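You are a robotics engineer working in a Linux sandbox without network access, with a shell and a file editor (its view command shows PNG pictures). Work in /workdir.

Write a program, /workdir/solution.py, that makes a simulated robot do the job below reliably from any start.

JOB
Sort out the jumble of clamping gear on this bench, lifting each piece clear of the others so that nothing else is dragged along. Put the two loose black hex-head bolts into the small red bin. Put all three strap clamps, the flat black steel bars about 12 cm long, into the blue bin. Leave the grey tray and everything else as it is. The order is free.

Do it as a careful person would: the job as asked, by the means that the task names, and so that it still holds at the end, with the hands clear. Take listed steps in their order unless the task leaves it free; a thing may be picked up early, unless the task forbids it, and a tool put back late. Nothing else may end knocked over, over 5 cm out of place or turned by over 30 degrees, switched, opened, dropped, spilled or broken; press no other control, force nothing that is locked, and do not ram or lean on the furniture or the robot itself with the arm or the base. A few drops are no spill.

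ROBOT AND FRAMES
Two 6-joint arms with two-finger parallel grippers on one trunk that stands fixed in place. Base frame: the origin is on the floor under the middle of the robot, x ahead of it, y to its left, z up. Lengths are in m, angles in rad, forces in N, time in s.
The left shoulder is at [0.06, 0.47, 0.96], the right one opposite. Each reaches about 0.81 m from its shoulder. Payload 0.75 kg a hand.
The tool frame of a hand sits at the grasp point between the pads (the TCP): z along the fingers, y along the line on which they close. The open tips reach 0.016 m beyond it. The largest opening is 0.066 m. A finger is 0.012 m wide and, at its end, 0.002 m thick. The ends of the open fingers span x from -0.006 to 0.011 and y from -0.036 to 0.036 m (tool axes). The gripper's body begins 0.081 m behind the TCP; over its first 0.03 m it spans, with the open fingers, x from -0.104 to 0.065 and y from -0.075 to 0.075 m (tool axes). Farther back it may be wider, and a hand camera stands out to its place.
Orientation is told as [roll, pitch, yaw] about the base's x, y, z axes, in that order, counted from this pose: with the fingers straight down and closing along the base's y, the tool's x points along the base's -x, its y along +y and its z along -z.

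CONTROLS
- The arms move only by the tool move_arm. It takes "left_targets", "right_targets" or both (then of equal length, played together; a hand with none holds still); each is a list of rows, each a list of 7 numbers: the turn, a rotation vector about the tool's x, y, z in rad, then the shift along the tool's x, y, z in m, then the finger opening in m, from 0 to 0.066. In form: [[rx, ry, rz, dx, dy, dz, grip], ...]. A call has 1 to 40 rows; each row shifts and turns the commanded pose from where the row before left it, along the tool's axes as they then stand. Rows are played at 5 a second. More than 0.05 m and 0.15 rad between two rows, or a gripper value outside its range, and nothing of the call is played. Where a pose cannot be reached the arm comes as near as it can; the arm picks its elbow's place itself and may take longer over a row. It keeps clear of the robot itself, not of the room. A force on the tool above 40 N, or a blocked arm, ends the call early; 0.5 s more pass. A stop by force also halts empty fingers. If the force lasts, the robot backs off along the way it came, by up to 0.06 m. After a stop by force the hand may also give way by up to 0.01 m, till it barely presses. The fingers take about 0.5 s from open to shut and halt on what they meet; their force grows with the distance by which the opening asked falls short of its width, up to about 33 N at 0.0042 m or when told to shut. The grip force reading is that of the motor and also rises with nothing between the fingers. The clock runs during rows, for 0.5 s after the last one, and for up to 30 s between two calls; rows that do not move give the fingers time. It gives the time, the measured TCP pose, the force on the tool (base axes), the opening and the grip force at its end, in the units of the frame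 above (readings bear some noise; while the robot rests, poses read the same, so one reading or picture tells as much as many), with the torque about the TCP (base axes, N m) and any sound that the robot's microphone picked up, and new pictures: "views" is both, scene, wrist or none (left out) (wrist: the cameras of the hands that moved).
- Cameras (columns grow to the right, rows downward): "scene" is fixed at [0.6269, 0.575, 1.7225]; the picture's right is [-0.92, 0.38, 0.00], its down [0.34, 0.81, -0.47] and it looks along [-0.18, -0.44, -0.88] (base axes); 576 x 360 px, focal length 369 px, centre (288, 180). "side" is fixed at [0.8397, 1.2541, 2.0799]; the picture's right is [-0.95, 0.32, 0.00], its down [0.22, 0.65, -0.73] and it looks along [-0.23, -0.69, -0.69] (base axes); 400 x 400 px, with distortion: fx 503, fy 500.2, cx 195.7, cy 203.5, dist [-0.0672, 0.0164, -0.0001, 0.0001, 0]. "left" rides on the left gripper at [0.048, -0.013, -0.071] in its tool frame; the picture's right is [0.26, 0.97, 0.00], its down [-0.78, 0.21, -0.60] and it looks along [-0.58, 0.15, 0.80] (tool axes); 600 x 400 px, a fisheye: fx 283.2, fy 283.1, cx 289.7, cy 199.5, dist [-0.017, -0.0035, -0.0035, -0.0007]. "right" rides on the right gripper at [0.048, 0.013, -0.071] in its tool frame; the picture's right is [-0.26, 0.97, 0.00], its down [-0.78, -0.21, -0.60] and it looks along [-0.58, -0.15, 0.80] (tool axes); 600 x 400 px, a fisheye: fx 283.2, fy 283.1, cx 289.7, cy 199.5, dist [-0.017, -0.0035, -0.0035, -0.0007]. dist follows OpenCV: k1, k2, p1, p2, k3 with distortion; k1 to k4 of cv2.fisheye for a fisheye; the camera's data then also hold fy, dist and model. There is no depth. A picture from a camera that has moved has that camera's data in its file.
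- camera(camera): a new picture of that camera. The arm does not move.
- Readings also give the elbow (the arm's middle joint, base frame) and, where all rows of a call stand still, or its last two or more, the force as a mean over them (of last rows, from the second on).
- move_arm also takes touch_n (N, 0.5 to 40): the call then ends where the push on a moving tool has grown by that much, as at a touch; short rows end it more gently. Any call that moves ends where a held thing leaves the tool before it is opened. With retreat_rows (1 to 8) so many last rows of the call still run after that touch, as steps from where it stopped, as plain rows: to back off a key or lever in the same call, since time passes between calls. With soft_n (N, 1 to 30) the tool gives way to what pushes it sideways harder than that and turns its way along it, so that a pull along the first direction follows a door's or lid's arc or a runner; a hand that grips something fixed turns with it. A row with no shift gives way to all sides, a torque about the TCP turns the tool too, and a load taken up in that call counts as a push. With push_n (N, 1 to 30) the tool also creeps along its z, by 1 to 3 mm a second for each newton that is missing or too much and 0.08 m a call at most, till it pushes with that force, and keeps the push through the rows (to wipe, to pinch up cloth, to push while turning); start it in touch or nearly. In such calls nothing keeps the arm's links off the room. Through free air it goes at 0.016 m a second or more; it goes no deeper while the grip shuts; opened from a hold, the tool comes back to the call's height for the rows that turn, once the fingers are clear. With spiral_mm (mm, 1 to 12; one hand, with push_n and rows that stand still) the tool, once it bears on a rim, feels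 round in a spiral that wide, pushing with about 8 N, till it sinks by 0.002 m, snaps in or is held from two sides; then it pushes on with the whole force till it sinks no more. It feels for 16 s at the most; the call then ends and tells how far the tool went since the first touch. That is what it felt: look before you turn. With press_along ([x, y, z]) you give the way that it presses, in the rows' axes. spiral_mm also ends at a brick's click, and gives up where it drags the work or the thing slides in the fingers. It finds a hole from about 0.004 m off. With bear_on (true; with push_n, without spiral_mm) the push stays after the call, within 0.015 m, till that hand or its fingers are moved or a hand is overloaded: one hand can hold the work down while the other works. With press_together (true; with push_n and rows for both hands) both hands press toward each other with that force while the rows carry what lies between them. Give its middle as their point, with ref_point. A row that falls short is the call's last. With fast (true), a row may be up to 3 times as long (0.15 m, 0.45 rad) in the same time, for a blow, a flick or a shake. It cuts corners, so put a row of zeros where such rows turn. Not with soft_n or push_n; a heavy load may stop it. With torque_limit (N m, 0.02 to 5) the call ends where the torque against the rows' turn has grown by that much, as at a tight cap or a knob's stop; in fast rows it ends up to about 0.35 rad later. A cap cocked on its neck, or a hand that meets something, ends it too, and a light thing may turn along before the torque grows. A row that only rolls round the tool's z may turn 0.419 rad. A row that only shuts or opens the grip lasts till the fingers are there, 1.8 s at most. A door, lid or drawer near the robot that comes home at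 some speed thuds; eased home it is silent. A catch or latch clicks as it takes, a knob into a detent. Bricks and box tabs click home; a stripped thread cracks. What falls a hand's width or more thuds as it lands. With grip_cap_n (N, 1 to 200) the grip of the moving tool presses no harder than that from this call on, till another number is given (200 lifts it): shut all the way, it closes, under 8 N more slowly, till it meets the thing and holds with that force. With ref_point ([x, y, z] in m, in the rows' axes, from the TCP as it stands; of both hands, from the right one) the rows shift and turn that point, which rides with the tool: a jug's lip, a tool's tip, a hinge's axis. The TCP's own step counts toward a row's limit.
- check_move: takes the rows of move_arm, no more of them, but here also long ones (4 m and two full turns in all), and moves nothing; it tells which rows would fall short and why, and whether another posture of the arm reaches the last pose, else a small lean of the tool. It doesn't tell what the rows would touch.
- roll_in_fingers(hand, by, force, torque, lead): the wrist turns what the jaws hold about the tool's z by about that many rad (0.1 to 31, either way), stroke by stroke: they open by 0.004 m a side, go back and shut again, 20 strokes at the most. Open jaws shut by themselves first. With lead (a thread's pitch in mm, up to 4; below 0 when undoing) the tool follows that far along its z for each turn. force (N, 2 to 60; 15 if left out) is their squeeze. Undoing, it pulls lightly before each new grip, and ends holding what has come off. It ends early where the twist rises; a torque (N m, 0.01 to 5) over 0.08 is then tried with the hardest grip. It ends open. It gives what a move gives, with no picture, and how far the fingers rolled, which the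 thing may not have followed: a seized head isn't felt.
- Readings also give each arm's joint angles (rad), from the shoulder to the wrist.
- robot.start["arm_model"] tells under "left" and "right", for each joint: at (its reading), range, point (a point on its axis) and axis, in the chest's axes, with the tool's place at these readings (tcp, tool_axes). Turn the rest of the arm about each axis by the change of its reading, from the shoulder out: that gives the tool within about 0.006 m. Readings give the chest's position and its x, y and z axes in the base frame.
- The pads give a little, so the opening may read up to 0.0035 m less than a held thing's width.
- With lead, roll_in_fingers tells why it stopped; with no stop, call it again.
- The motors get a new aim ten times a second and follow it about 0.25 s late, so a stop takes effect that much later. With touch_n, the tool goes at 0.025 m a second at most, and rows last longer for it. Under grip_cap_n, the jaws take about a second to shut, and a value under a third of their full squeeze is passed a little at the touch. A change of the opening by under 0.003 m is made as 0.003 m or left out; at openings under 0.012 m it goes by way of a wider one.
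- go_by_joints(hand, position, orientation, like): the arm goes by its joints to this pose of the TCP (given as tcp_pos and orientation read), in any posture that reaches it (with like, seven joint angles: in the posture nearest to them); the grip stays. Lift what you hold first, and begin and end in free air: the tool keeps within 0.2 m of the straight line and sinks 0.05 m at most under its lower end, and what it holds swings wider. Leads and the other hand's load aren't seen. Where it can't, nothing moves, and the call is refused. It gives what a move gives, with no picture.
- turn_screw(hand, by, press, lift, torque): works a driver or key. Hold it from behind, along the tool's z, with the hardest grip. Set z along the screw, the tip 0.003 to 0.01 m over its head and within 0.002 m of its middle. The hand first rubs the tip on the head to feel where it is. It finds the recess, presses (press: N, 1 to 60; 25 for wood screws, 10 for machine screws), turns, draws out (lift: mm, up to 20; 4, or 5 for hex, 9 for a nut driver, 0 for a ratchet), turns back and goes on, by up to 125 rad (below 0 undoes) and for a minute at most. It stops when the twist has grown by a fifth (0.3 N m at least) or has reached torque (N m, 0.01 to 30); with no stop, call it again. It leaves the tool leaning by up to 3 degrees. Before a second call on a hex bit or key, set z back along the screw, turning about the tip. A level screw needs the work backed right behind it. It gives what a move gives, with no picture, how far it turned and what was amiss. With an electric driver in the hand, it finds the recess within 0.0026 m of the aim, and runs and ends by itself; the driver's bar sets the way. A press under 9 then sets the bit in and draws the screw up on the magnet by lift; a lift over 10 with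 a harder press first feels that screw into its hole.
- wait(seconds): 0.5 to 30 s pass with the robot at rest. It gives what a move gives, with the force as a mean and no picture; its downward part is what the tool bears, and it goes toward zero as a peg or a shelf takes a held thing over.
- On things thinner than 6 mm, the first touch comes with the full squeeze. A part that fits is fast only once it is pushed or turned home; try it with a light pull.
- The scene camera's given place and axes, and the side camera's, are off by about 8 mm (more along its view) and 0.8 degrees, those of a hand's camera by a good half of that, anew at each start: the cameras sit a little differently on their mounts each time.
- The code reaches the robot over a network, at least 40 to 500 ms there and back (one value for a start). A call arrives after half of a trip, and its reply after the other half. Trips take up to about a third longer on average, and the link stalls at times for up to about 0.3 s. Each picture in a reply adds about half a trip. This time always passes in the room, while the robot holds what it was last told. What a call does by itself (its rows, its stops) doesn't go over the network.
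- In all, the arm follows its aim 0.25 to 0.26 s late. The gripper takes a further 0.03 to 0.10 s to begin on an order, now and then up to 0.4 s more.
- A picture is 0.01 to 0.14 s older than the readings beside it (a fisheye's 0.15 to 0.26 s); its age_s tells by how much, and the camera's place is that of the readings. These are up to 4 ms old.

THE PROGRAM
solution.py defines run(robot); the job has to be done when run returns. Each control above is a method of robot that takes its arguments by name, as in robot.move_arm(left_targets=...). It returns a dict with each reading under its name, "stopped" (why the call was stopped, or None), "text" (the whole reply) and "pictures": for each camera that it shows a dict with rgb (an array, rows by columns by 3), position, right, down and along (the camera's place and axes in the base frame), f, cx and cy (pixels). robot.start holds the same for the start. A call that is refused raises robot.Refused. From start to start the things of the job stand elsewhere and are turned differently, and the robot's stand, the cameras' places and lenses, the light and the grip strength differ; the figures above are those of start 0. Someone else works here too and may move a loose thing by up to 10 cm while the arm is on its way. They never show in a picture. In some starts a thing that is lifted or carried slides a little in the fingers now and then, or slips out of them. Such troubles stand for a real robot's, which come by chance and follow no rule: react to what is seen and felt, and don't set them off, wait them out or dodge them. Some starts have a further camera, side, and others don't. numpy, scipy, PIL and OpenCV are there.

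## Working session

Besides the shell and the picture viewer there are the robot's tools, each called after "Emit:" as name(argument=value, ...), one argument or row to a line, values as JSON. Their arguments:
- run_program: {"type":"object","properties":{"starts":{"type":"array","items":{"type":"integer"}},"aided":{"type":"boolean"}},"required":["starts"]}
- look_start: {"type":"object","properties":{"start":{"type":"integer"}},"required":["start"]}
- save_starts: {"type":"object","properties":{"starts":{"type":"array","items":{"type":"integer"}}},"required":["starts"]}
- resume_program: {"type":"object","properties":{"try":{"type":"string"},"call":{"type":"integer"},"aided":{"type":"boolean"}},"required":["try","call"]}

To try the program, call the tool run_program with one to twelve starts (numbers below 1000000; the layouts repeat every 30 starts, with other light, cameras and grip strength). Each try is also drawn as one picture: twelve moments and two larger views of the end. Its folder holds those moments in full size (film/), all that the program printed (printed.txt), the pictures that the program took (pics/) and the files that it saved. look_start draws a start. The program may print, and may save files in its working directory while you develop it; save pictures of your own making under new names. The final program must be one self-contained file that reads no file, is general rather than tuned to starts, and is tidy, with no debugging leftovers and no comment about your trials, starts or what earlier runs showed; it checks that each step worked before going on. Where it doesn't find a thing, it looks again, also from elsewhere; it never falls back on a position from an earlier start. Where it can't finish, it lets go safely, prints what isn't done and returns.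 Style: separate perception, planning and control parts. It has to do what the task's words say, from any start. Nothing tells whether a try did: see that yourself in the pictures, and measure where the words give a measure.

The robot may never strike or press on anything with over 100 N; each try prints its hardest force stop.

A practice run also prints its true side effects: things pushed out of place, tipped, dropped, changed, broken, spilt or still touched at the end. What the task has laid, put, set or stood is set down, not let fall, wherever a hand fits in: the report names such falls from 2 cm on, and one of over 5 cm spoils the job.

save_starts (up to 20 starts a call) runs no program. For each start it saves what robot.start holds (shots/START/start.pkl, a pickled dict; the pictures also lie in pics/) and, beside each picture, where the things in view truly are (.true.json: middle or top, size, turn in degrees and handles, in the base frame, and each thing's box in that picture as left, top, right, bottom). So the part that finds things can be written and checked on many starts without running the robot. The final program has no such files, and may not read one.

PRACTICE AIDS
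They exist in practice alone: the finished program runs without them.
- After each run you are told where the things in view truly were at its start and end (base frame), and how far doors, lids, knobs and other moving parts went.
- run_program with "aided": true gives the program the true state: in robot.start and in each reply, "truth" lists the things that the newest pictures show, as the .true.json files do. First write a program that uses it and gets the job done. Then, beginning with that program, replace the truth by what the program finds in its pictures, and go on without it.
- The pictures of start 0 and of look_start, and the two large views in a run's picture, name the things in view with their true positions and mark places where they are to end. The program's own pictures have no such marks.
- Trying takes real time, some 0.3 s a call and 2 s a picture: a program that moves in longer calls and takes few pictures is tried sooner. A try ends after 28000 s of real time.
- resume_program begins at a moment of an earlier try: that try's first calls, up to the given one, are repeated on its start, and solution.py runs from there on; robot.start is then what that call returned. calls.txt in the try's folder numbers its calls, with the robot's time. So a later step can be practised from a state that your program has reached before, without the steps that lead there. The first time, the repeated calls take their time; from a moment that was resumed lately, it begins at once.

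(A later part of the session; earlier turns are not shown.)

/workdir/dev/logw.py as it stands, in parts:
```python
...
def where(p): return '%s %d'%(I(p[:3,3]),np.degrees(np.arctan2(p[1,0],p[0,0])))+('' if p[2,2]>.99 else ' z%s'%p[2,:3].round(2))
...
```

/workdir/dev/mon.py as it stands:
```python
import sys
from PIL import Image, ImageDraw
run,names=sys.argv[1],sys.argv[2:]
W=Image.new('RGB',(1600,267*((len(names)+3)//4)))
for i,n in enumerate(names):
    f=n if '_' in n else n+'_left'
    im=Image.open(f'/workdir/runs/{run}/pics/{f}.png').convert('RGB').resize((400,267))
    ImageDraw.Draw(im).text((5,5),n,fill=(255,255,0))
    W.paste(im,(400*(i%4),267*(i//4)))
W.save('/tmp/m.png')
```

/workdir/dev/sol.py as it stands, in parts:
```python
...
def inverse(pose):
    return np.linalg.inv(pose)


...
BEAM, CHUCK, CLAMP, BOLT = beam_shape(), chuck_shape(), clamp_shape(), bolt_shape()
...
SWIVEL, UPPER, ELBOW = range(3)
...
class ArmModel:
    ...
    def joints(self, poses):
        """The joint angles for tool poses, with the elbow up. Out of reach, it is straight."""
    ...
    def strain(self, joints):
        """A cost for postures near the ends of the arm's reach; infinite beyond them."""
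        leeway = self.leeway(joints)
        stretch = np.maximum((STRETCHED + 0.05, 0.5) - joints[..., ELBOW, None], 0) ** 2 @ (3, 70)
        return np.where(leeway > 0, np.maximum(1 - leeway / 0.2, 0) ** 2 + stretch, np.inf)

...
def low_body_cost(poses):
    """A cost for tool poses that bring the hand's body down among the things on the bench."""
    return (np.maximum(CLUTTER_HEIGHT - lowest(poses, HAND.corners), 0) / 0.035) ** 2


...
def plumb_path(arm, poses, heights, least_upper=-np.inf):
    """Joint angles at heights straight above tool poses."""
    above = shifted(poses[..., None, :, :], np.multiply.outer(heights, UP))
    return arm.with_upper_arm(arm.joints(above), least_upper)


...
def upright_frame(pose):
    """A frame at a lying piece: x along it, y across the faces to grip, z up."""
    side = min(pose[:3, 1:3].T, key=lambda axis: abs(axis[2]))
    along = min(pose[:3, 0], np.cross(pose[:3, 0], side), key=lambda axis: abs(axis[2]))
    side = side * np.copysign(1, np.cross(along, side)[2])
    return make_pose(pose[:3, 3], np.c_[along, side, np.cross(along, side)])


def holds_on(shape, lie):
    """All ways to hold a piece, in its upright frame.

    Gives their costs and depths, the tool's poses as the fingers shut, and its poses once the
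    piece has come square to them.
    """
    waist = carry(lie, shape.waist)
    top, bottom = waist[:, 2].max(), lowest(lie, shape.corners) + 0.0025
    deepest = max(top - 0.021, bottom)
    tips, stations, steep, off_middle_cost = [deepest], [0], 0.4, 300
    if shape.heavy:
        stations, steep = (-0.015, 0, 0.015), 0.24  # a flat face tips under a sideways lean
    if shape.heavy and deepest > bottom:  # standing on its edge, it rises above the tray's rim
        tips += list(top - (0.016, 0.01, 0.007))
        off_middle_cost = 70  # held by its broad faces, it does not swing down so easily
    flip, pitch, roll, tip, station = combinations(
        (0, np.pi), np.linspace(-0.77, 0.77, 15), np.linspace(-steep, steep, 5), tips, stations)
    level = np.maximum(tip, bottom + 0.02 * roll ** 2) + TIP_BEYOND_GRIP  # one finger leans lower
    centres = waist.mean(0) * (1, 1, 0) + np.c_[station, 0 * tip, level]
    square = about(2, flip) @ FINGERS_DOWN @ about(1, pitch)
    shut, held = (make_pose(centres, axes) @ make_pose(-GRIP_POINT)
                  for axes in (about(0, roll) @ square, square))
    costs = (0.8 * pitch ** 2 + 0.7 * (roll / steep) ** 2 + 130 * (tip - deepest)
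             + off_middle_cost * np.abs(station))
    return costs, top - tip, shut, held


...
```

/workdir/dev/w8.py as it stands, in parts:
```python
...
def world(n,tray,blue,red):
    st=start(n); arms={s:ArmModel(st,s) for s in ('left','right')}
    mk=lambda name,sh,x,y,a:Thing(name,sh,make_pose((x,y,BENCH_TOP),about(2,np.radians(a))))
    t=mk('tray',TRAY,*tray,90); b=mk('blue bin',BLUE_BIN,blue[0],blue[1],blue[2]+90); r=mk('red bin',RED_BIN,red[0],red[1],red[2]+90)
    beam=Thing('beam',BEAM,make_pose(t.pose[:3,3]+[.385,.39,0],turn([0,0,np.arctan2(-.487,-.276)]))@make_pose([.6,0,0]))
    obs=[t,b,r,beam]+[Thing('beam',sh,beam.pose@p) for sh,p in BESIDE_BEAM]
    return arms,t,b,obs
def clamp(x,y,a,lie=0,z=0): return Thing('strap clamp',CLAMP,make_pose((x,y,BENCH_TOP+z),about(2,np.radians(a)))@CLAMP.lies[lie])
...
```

```bash
cd /workdir; dev/build.sh dev/sol.py; cp dev/sol.py dev/sol075.py; cd dev; export OMP_NUM_THREADS=1; (timeout 500 python3 z21.py 076_start317 109 > /tmp/z317.txt 2>&1 &) ; cat ../src/60_arm.py
```

```text
# --------------------------------------------------------------------------------------
# Planning: what an arm reaches
# --------------------------------------------------------------------------------------

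SWIVEL, UPPER, ELBOW = range(3)
STRETCHED = 0.8  # elbow bend under which the joints' friction reads as a large force
EASY_ELBOW = 0.55  # a load is carried with that much bend, where the hand can make up for it
FOREARM_POINTS = box((-0.02, 0.02), (-0.033, 0.033), np.linspace(0.06, 0.26, 9))
ELBOW_POINTS = np.array([(x - 0.05, y, 0.02) for x, y in ring(0.062, 16)])


class ArmModel:
    """Joints in order: swivel, upper arm, elbow, forearm roll, wrist bend, tool roll.

    Upper arm and elbow lower the tool as they grow. offset is the twist that leads from
    the tool's pose by the joints to its true pose.
    """

    def __init__(self, start, side):
        model = start["arm_model"][side]
        shoulder, elbow, wrist = np.array(model["point"])[[1, 3, 5]]
        self.shoulder, self.offset = shoulder + start["chest position"], np.zeros(6)
        self.upper, self.fore, self.hand = (
            np.linalg.norm(v) for v in (elbow - shoulder, wrist - elbow, model["tcp"] - wrist))
        ahead = np.cross(model["axis"][1], UP)
        crank = np.arctan2((elbow - shoulder) @ ahead, (elbow - shoulder) @ UP) - model["at"][1]
        self.limits = np.delete(np.array(model["range"]), 2, axis=0)
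        self.limits[UPPER] = 0.2, self.limits[UPPER, 1] + crank  # chucks hang behind the shoulders
        self.limits[ELBOW] = 0.27, self.limits[ELBOW, 1] - crank  # a straight elbow locks
        self.limits[4, 0] = 0.2  # a straight wrist would make both rolls swing

    def joints(self, poses):
        """The joint angles for tool poses, with the elbow up. Out of reach, it is straight."""
        poses = nudged(poses, -self.offset)
        wrist = poses[..., :3, 3] - self.hand * poses[..., :3, 2] - self.shoulder
        x, y, z = np.moveaxis(wrist, -1, 0)
        excess = (wrist ** 2).sum(-1) - self.upper ** 2 - self.fore ** 2
        elbow = angle_of(excess / (2 * self.upper * self.fore))
        upper = (np.arctan2(np.hypot(x, y), z)
                 - np.arctan2(self.fore * np.sin(elbow), self.upper + self.fore * np.cos(elbow)))
        return self.with_wrist(np.arctan2(y, x), upper, elbow, poses[..., :3, :3])

    @staticmethod
    def with_wrist(swivel, upper, elbow, axes):
        """The three given joint angles, followed by the three that give the tool these axes."""
        r = about(1, -upper - elbow) @ about(2, -swivel) @ axes
        return np.stack([swivel, upper, elbow, np.arctan2(r[..., 1, 2], r[..., 0, 2]),
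                         angle_of(r[..., 2, 2]), np.arctan2(r[..., 2, 1], -r[..., 2, 0])], -1)

    @staticmethod
    def tool_axes(joints):
        swivel, upper, elbow, roll, bend, twist = np.moveaxis(joints, -1, 0)
        return (about(2, swivel) @ about(1, upper + elbow)
                @ about(2, roll) @ about(1, bend) @ about(2, twist))

    def wrist_place(self, swivel, upper, elbow):
        """Where the wrist is, seen from the shoulder."""
        links = self.upper * about(1, upper) + self.fore * about(1, upper + elbow)
        return (about(2, swivel) @ links)[..., 2]

    def tool_pose(self, joints):
        axes = self.tool_axes(joints)
        wrist = self.shoulder + self.wrist_place(*np.moveaxis(joints, -1, 0)[:3])
        return nudged(make_pose(wrist + self.hand * axes[..., 2], axes), self.offset)

    def swept(self, joints, points):
        """Where points of the tool's frame, the forearm and the elbow are in some postures."""
        swivel, upper, elbow = np.moveaxis(joints, -1, 0)[:3]
        upper_arm, forearm = about(2, swivel) @ about(1, np.array([upper, upper + elbow]))
        place = self.shoulder + self.upper * upper_arm[..., 2]
        return np.concatenate([carry(self.tool_pose(joints), points),
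                               carry(make_pose(place, forearm), FOREARM_POINTS),
                               carry(make_pose(place, upper_arm), ELBOW_POINTS)], -2)

    def leeway(self, joints):
        """The angle that is left to the nearest end of a joint's range."""
        return np.minimum(joints - self.limits[:, 0], self.limits[:, 1] - joints).min(-1)

    def strain(self, joints):
        """A cost for postures near the ends of the arm's reach; infinite beyond them."""
        leeway = self.leeway(joints)
        stretch = np.maximum((STRETCHED + 0.05, 0.5) - joints[..., ELBOW, None], 0) ** 2 @ (3, 70)
        return np.where(leeway > 0, np.maximum(1 - leeway / 0.2, 0) ** 2 + stretch, np.inf)

    def hand_in_plane(self, joints):
        """From the wrist to the tool in the arm's plane, as a complex number: up, and outward."""
        axes = about(2, -joints[..., SWIVEL]) @ self.tool_axes(joints)
        return self.hand * (axes[..., 2, 2] + 1j * axes[..., 0, 2])

    def leaning(self, joints, upper, elbow, lean):
        """A posture with another upper arm and elbow, and the hand turned in the arm's plane."""
        swivel = joints[..., SWIVEL]
        axes = about(2, swivel) @ about(1, lean) @ about(2, -swivel) @ self.tool_axes(joints)
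        return self.with_wrist(swivel, upper, elbow, axes)

    def with_upper_arm(self, joints, least):
        """The same tool position with the upper arm's angle kept above least; the hand leans."""
        upper, elbow, hand = joints[..., UPPER], joints[..., ELBOW], self.hand_in_plane(joints)
        held = np.maximum(upper, least)
        span = (self.upper * (np.exp(1j * upper) - np.exp(1j * held))
                + self.fore * np.exp(1j * (upper + elbow)) + hand)
        cosine = (self.fore ** 2 + abs(span) ** 2 - abs(hand) ** 2) / (2 * self.fore * abs(span))
        slope = np.angle(span) % (2 * np.pi) - angle_of(cosine)
        lean = np.angle((span - self.fore * np.exp(1j * slope)) / hand)
        leaning = self.leaning(joints, held, slope - held, lean)
        return np.where((held > upper)[..., None], leaning, joints)

    def with_elbow(self, joints, least):
        """The same tool position with the elbow's bend kept above least; the hand swings aside."""
        swivel, upper, elbow = np.moveaxis(joints, -1, 0)[:3]
        bent, axes = np.maximum(elbow, least), self.tool_axes(joints)
        tool = self.wrist_place(swivel, upper, elbow) + self.hand * axes[..., 2]
        x, y, z = np.moveaxis(tool, -1, 0)
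        reach, _, height = np.moveaxis(self.wrist_place(0.0, upper, bent), -1, 0)
        cosine = ((reach ** 2 + x ** 2 + y ** 2 + (z - height) ** 2 - self.hand ** 2)
                  / (2 * reach * np.hypot(x, y)))
        bearing = np.arctan2(y, x)
        swivel = bearing + np.copysign(angle_of(cosine), swivel - bearing)
        swing = np.cross(axes[..., 2], unit(tool - self.wrist_place(swivel, upper, bent)))
        swing = unit(swing) * np.arcsin(np.linalg.norm(swing, axis=-1, keepdims=True).clip(0, 1))
        return self.with_wrist(swivel, upper, bent, turn(swing) @ axes)

    def raised(self, joints, heights):
        """The tool lifted by the elbow. Where that would come too straight, the hand leans out."""
        upper, elbow, hand = joints[..., UPPER], joints[..., ELBOW], self.hand_in_plane(joints)
        wanted = np.cos(upper + elbow) + heights / self.fore
        slope = np.maximum(angle_of(wanted), upper + np.minimum(elbow, EASY_ELBOW))
        rest = (wanted - np.cos(slope)) * self.fore
        lean = angle_of((hand.real + rest) / abs(hand)) - np.angle(hand) % (2 * np.pi)
        return self.leaning(joints, upper, slope - upper, lean * (rest > 1e-6))

    def stepped(self, path):
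        """A path on which a stretched arm moves its upper arm and elbow in turn, rising first.

        Moved against each other there, their friction would add up to a stop on force.
        """
        steps = np.diff(path, axis=0)
        opposed = ((steps[:, UPPER] * steps[:, ELBOW] < -1e-6)
                   & (np.minimum(path[1:, ELBOW], path[:-1, ELBOW]) < STRETCHED))
        parts, first = [path[:1]], 0
        while first < len(steps):
            last = first + 1
            while (opposed[first] and last < len(steps) and opposed[last]
                   and abs(path[last + 1, ELBOW] - path[first, ELBOW]) < 0.17):
                last += 1
            if opposed[first]:
                middle = (path[first] + path[last]) / 2
                top = np.minimum(path[first], path[last])
                axes = self.tool_axes(middle)
                parts.append([self.with_wrist(middle[SWIVEL], top[UPPER], top[ELBOW], axes)])
            parts.append(path[last:last + 1])
            first = last
        return np.concatenate(parts)
```

```bash
cd /workdir; for d in runs/06[2-6]_* runs/072_* runs/07[56]_*; do echo "$(basename $d) $(tail -1 $d/calls.txt | cut -d' ' -f1-2) $(cat $d/printed.txt | cut -c1-70 | tr '\n' '|')"; done; cat /tmp/z317.txt
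```

```text
062_start281 136 365.3 
062_start282 138 360.4 
062_start283 130 332.7 
062_start284 134 350.3 
062_start285 134 411.6 
062_start286 138 393.2 
063_start287 139 455.4 
063_start288 140 339.3 
063_start289 146 463.4 Setback: the strap clamp is not where it was seen before|Setback: the red bin is not where it was seen before|
063_start305 146 552.7 Setback: the strap clamp is not where it was seen before|
063_start335 139 487.9 
063_start365 168 600.9 Setback: there is no way into the blue bin|Setback: there is no way into the blue bin|Setback: there is no way into the blue bin|Setback: there is no way into the blue bin|Setback: there is no way into the blue bin|Setback: there is no way into the blue bin|
064_start290 133 388.0 
064_start291 134 320.9 
064_start292 134 364.4 
064_start293 135 351.8 
064_start294 146 394.6 Setback: the bolt slipped out|
064_start295 154 515.2 Setback: the strap clamp slipped out|
065_start296 136 343.4 Setback: the strap clamp is not where it was seen before|
065_start297 138 355.7 
065_start298 131 391.2 
065_start299 150 455.4 
065_start300 131 366.4 
065_start301 130 326.8 
065_start302 153 463.1 Setback: the strap clamp slipped out|
066_start303 211 738.1 Setback: the strap clamp slipped out|Setback: the fingers did not shut on the strap clamp alone|Setback: the fingers did not shut on the strap clamp alone|Setback: the fingers did not shut on the strap clamp alone|Setback: the fingers did not shut on the strap clamp alone|Setback: the fingers did not shut on the strap clamp alone|Setback: the strap clamp slipped out|Setback: the fingers did not shut on the strap clamp alone|Not done: a strap clamp is not seen in the blue bin.|
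066_start304 157 476.4 Setback: the strap clamp slipped out|Setback: the bolt slipped out|
066_start306 138 401.8 
066_start307 132 387.8 Setback: the strap clamp slipped out|
066_start323 155 436.2 Setback: the bolt slipped out|
066_start329 156 509.7 Setback: the bolt slipped out|
072_start308 187 477.4 Setback: the bolt slipped out|Setback: the bolt slipped out|
072_start309 139 435.5 
072_start310 147 365.1 Setback: the strap clamp slipped out|
072_start311 133 321.9 
072_start333 140 402.0 
072_start359 153 492.0 
075_start312 130 293.1 
075_start313 132 332.3 
075_start314 130 327.4 
075_start315 171 555.8 Setback: the strap clamp slipped out|
075_start338 150 360.4 Setback: the strap clamp slipped out|Setback: the strap clamp slipped out|Not done: a strap clamp is not seen in the blue bin.|
075_start395 146 512.4 Setback: the strap clamp is not where it was seen before|Setback: the strap clamp slipped out|Setback: the bolt slipped out|
076_start316 148 401.2 Setback: the strap clamp slipped out|
076_start317 172 635.9 Not done: a strap clamp is not seen in the blue bin.|
004_left off 1 mm 0.01 
007_left off 2 mm 0.01 
```

```bash
cd /workdir/dev; export OMP_NUM_THREADS=1; cat > v2.py <<'P'
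from w8 import *
import inspect
arms,t,b,obs=world(8,(.505,-.06),(.707,.224,80),(.46,-.416,176))
arm=arms['right']; print(arm.upper,arm.fore,arm.hand)
src=inspect.getsource(sol.holds_on)
def variant(st):
    d=dict(sol.__dict__); exec(src.replace('(-0.015, 0, 0.015)',st),d); return d['holds_on']
H={'now':(variant('(-0.015, 0, 0.015)'),[.025,.05],True),'nolift':(variant('(-0.015, 0, 0.015)'),[.008],False),'end':(variant('(-0.045, 0.035)'),[.008],False)}
for name,(h,lift,hold) in H.items():
    out=[]
    for rel in (0,20,40,55,70,90):
        best=[]
        for flip in (0,180):
            r0=None
            for r in np.arange(.6,.85,.005):
                c=clamp(arm.shoulder[0]+r,arm.shoulder[1],rel+flip,1)
                frame=upright_frame(c.pose); lie=inverse(frame)@c.pose
                _,_,shut,_=h(CLAMP,lie); P=frame@shut; q=arm.joints(P)
                L=plumb_path(arm,P,lift,q[:,None,UPPER] if hold else -np.inf)
                ov=plumb_path(arm,P,[.07])
                s=arm.strain(q)+arm.strain(L).max(-1)+low_body_cost(P)
                if (np.where(np.isfinite(arm.strain(ov)[:,0]),s,np.inf)).min()<8: r0=r
            best.append(r0)
        out.append('%d:%.3f/%.3f'%(rel,*best))
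    print(name,out)
P
python3 v2.py; cat /tmp/z317.txt
```

```text
0.3058172820492655 0.30003711437087244 0.19980913392535385
now ['0:0.745/0.745', '20:0.745/0.745', '40:0.725/0.725', '55:0.695/0.695', '70:0.660/0.665', '90:0.635/0.640']
nolift ['0:0.750/0.750', '20:0.755/0.755', '40:0.730/0.735', '55:0.700/0.705', '70:0.665/0.670', '90:0.635/0.640']
end ['0:0.780/0.770', '20:0.780/0.775', '40:0.750/0.745', '55:0.715/0.710', '70:0.670/0.670', '90:0.635/0.640']
004_left off 1 mm 0.01 
007_left off 2 mm 0.01 
```

```bash
cd /workdir/dev; export OMP_NUM_THREADS=1; python3 - <<'P'
import pickle,numpy as np
R=pickle.load(open('v1.pkl','rb'))
print(np.unique([int(r[1][0]) for r in R],return_counts=True))
print(np.unique([int(r[1][1]) for r in R],return_counts=True))
print([ (r[0],r[1].astype(int).tolist()) for r in R if r[1][0]<18])
P
cat /tmp/z317.txt; ps aux | grep z21 | head -3
```

```text
(array([11, 12, 14, 15, 17, 18, 19, 20, 21, 22, 23, 24]), array([ 1,  1,  1,  1,  2,  4, 10, 26, 46, 22,  8,  4]))
(array([-3,  9, 13, 14, 17, 18, 19, 20, 21, 22, 23, 24, 25, 26]), array([ 1,  1,  1,  1,  4,  5, 13, 19, 32, 22, 15,  8,  3,  1]))
[('020_start96', [17, 17, 14, 14]), ('026_start159', [11, 9, 9, 8]), ('037_start228', [17, 19, 19, 19]), ('061_start20', [12, 13, 14, 12]), ('061_start5', [14, 14, 14, 15]), ('069_start303', [15, -3])]
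004_left off 1 mm 0.01 
007_left off 2 mm 0.01 
agent    13568  0.0  0.0   7696  3236 ?        S    04:56   0:00 timeout 500 python3 z21.py 076_start317 109
agent    13988  0.0  0.0   4320  2696 ?        S    04:57   0:00 grep z21
```

```bash
cd /workdir; ls runs/075_start338/pics | grep png | tr '\n' ' '; ls runs/069_start303/pics | grep png | tr '\n' ' '
```

```text
000_left.png 000_right.png 000_scene.png 000_side.png 004_left.png 007_left.png 010_left.png 012_left.png 017_left.png 020_left.png 022_left.png 025_left.png 027_left.png 043_left.png 046_left.png 049_left.png 051_left.png 056_left.png 061_left.png 063_left.png 066_left.png 068_left.png 077_left.png 080_left.png 083_left.png 085_left.png 098_left.png 101_left.png 105_left.png 107_left.png 110_left.png 122_left.png 127_right.png 129_right.png 134_right.png 136_right.png 138_right.png 151_right.png 154_right.png 156_right.png 160_right.png 162_right.png 164_right.png 175_right.png 098_left.png 099_scene.png 100_side.png 101_right.png 102_left.png 106_left.png 108_left.png 111_left.png 114_left.png 117_left.png 119_left.png 122_left.png 124_left.png 128_left.png 133_left.png 135_left.png 138_left.png 140_left.png 143_left.png 145_left.png 147_left.png 150_left.png 154_left.png 156_left.png 160_left.png 164_left.png 166_left.png 176_left.png 
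```

```bash
cd /workdir; python3 dev/mon.py 069_start303 106 108 111 119 122 135 138 140; cat /tmp/z317.txt
```

```text
004_left off 1 mm 0.01 
007_left off 2 mm 0.01 
```

View /tmp/m.png

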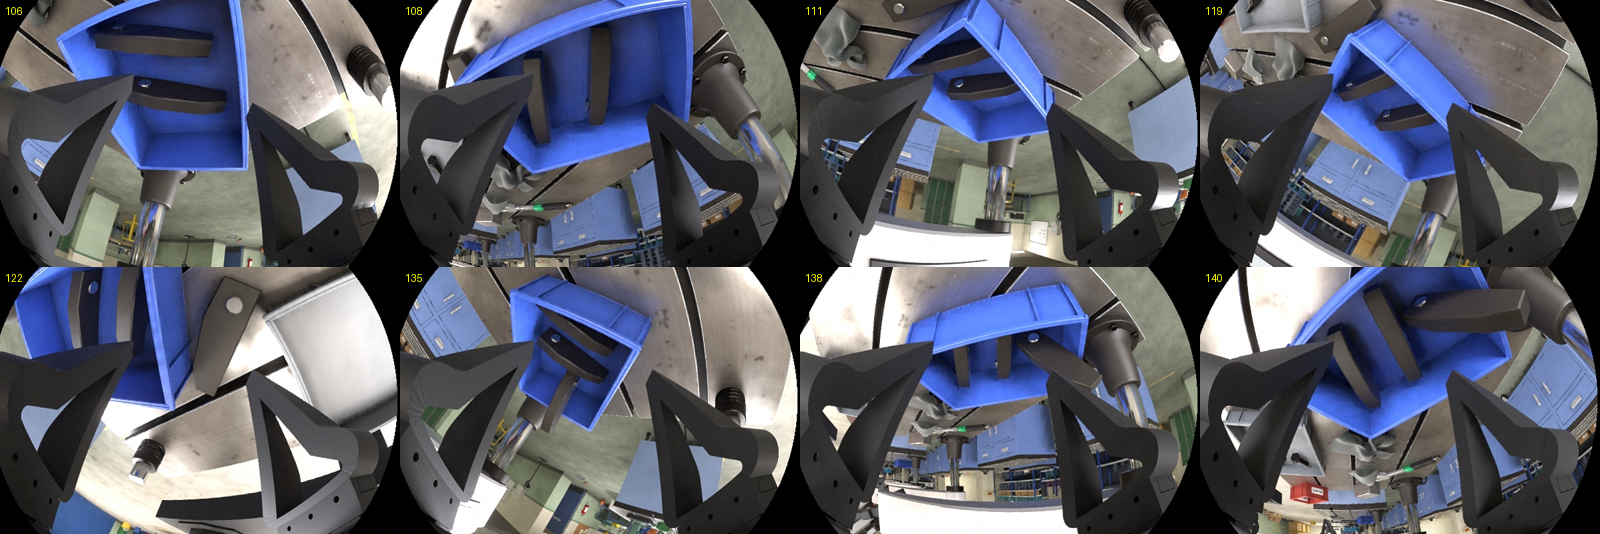

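```bash
cd /workdir; pkill -f z21.py; cat /tmp/z317.txt; for d in runs/06[4-6]_* runs/072_* runs/07[56]_*; do echo "$(basename $d) $(stat -c '%w' $d | cut -c12-19) $(stat -c '%y' $d/pics/000_left.png | cut -c12-19) $(stat -c '%y' $d/film.png | cut -c12-19)"; done
```

```text
004_left off 1 mm 0.01 
007_left off 2 mm 0.01 
  take [438  16 796] 89
010_left off 3 mm 0.04 
012_left off 2 mm 0.03 
017_left off 9 mm 0.05 
  carry 0.0 [-3  1 15] 8.3 [669 207 805] 135 | bin [687 189 776] 136 beam [ 486 -158  776] -119 ['[420  88 797] 0', '[374  15 797] 88']
020_left off 4 mm 0.01 
  carry 0.0 [ 0  0 14] 8.0 [668 208 797] 145 | bin [687 189 776] 136 beam [ 486 -158  776] -119 ['[420  89 797] 0', '[374  15 797] 88']
022_left off 1 mm 0.01 
  carry 0.0 [ 1  0 14] 2.6 [668 208 797] 145 | bin [687 189 776] 136 beam [ 486 -158  776] -119 ['[420  89 797] 0', '[374  15 797] 88']
034_left off 0 mm 0.01 
  take [374  15 797] 88
037_left off 4 mm 0.01 
039_left off 2 mm 0.01 
044_left off 3 mm 0.01 
064_start290 22:00:46 00:00:00 00:00:00
064_start291 22:01:10 00:00:00 00:00:00
064_start292 22:00:46 00:00:00 00:00:00
064_start293 22:01:09 00:00:00 00:00:00
064_start294 22:00:46 00:00:00 00:00:00
064_start295 22:00:46 00:00:00 00:00:00
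065_start296 22:23:24 00:00:00 00:00:00
065_start297 22:23:51 00:00:00 00:00:00
065_start298 22:23:51 00:00:00 00:00:00
065_start299 22:23:49 00:00:00 00:00:00
065_start300 22:23:22 00:00:00 00:00:00
065_start301 22:23:25 00:00:00 00:00:00
065_start302 22:23:25 00:00:00 00:00:00
066_start303 23:42:03 00:00:00 00:00:00
066_start304 23:42:01 00:00:00 00:00:00
066_start306 23:41:36 00:00:00 00:00:00
066_start307 23:41:36 00:00:00 00:00:00
066_start323 23:41:36 00:00:00 00:00:00
066_start329 23:41:34 00:00:00 00:00:00
072_start308 02:19:55 00:00:00 00:00:00
072_start309 02:20:06 00:00:00 00:00:00
072_start310 02:20:17 00:00:00 00:00:00
072_start311 02:19:55 00:00:00 00:00:00
072_start333 02:20:18 00:00:00 00:00:00
072_start359 02:19:55 00:00:00 00:00:00
075_start312 03:57:23 00:00:00 00:00:00
075_start313 03:56:40 00:00:00 00:00:00
075_start314 03:56:42 00:00:00 00:00:00
075_start315 03:57:20 00:00:00 00:00:00
075_start338 03:56:42 00:00:00 00:00:00
075_start395 03:56:41 00:00:00 00:00:00
076_start316 04:26:59 00:00:00 00:00:00
076_start317 04:27:00 00:00:00 00:00:00
```

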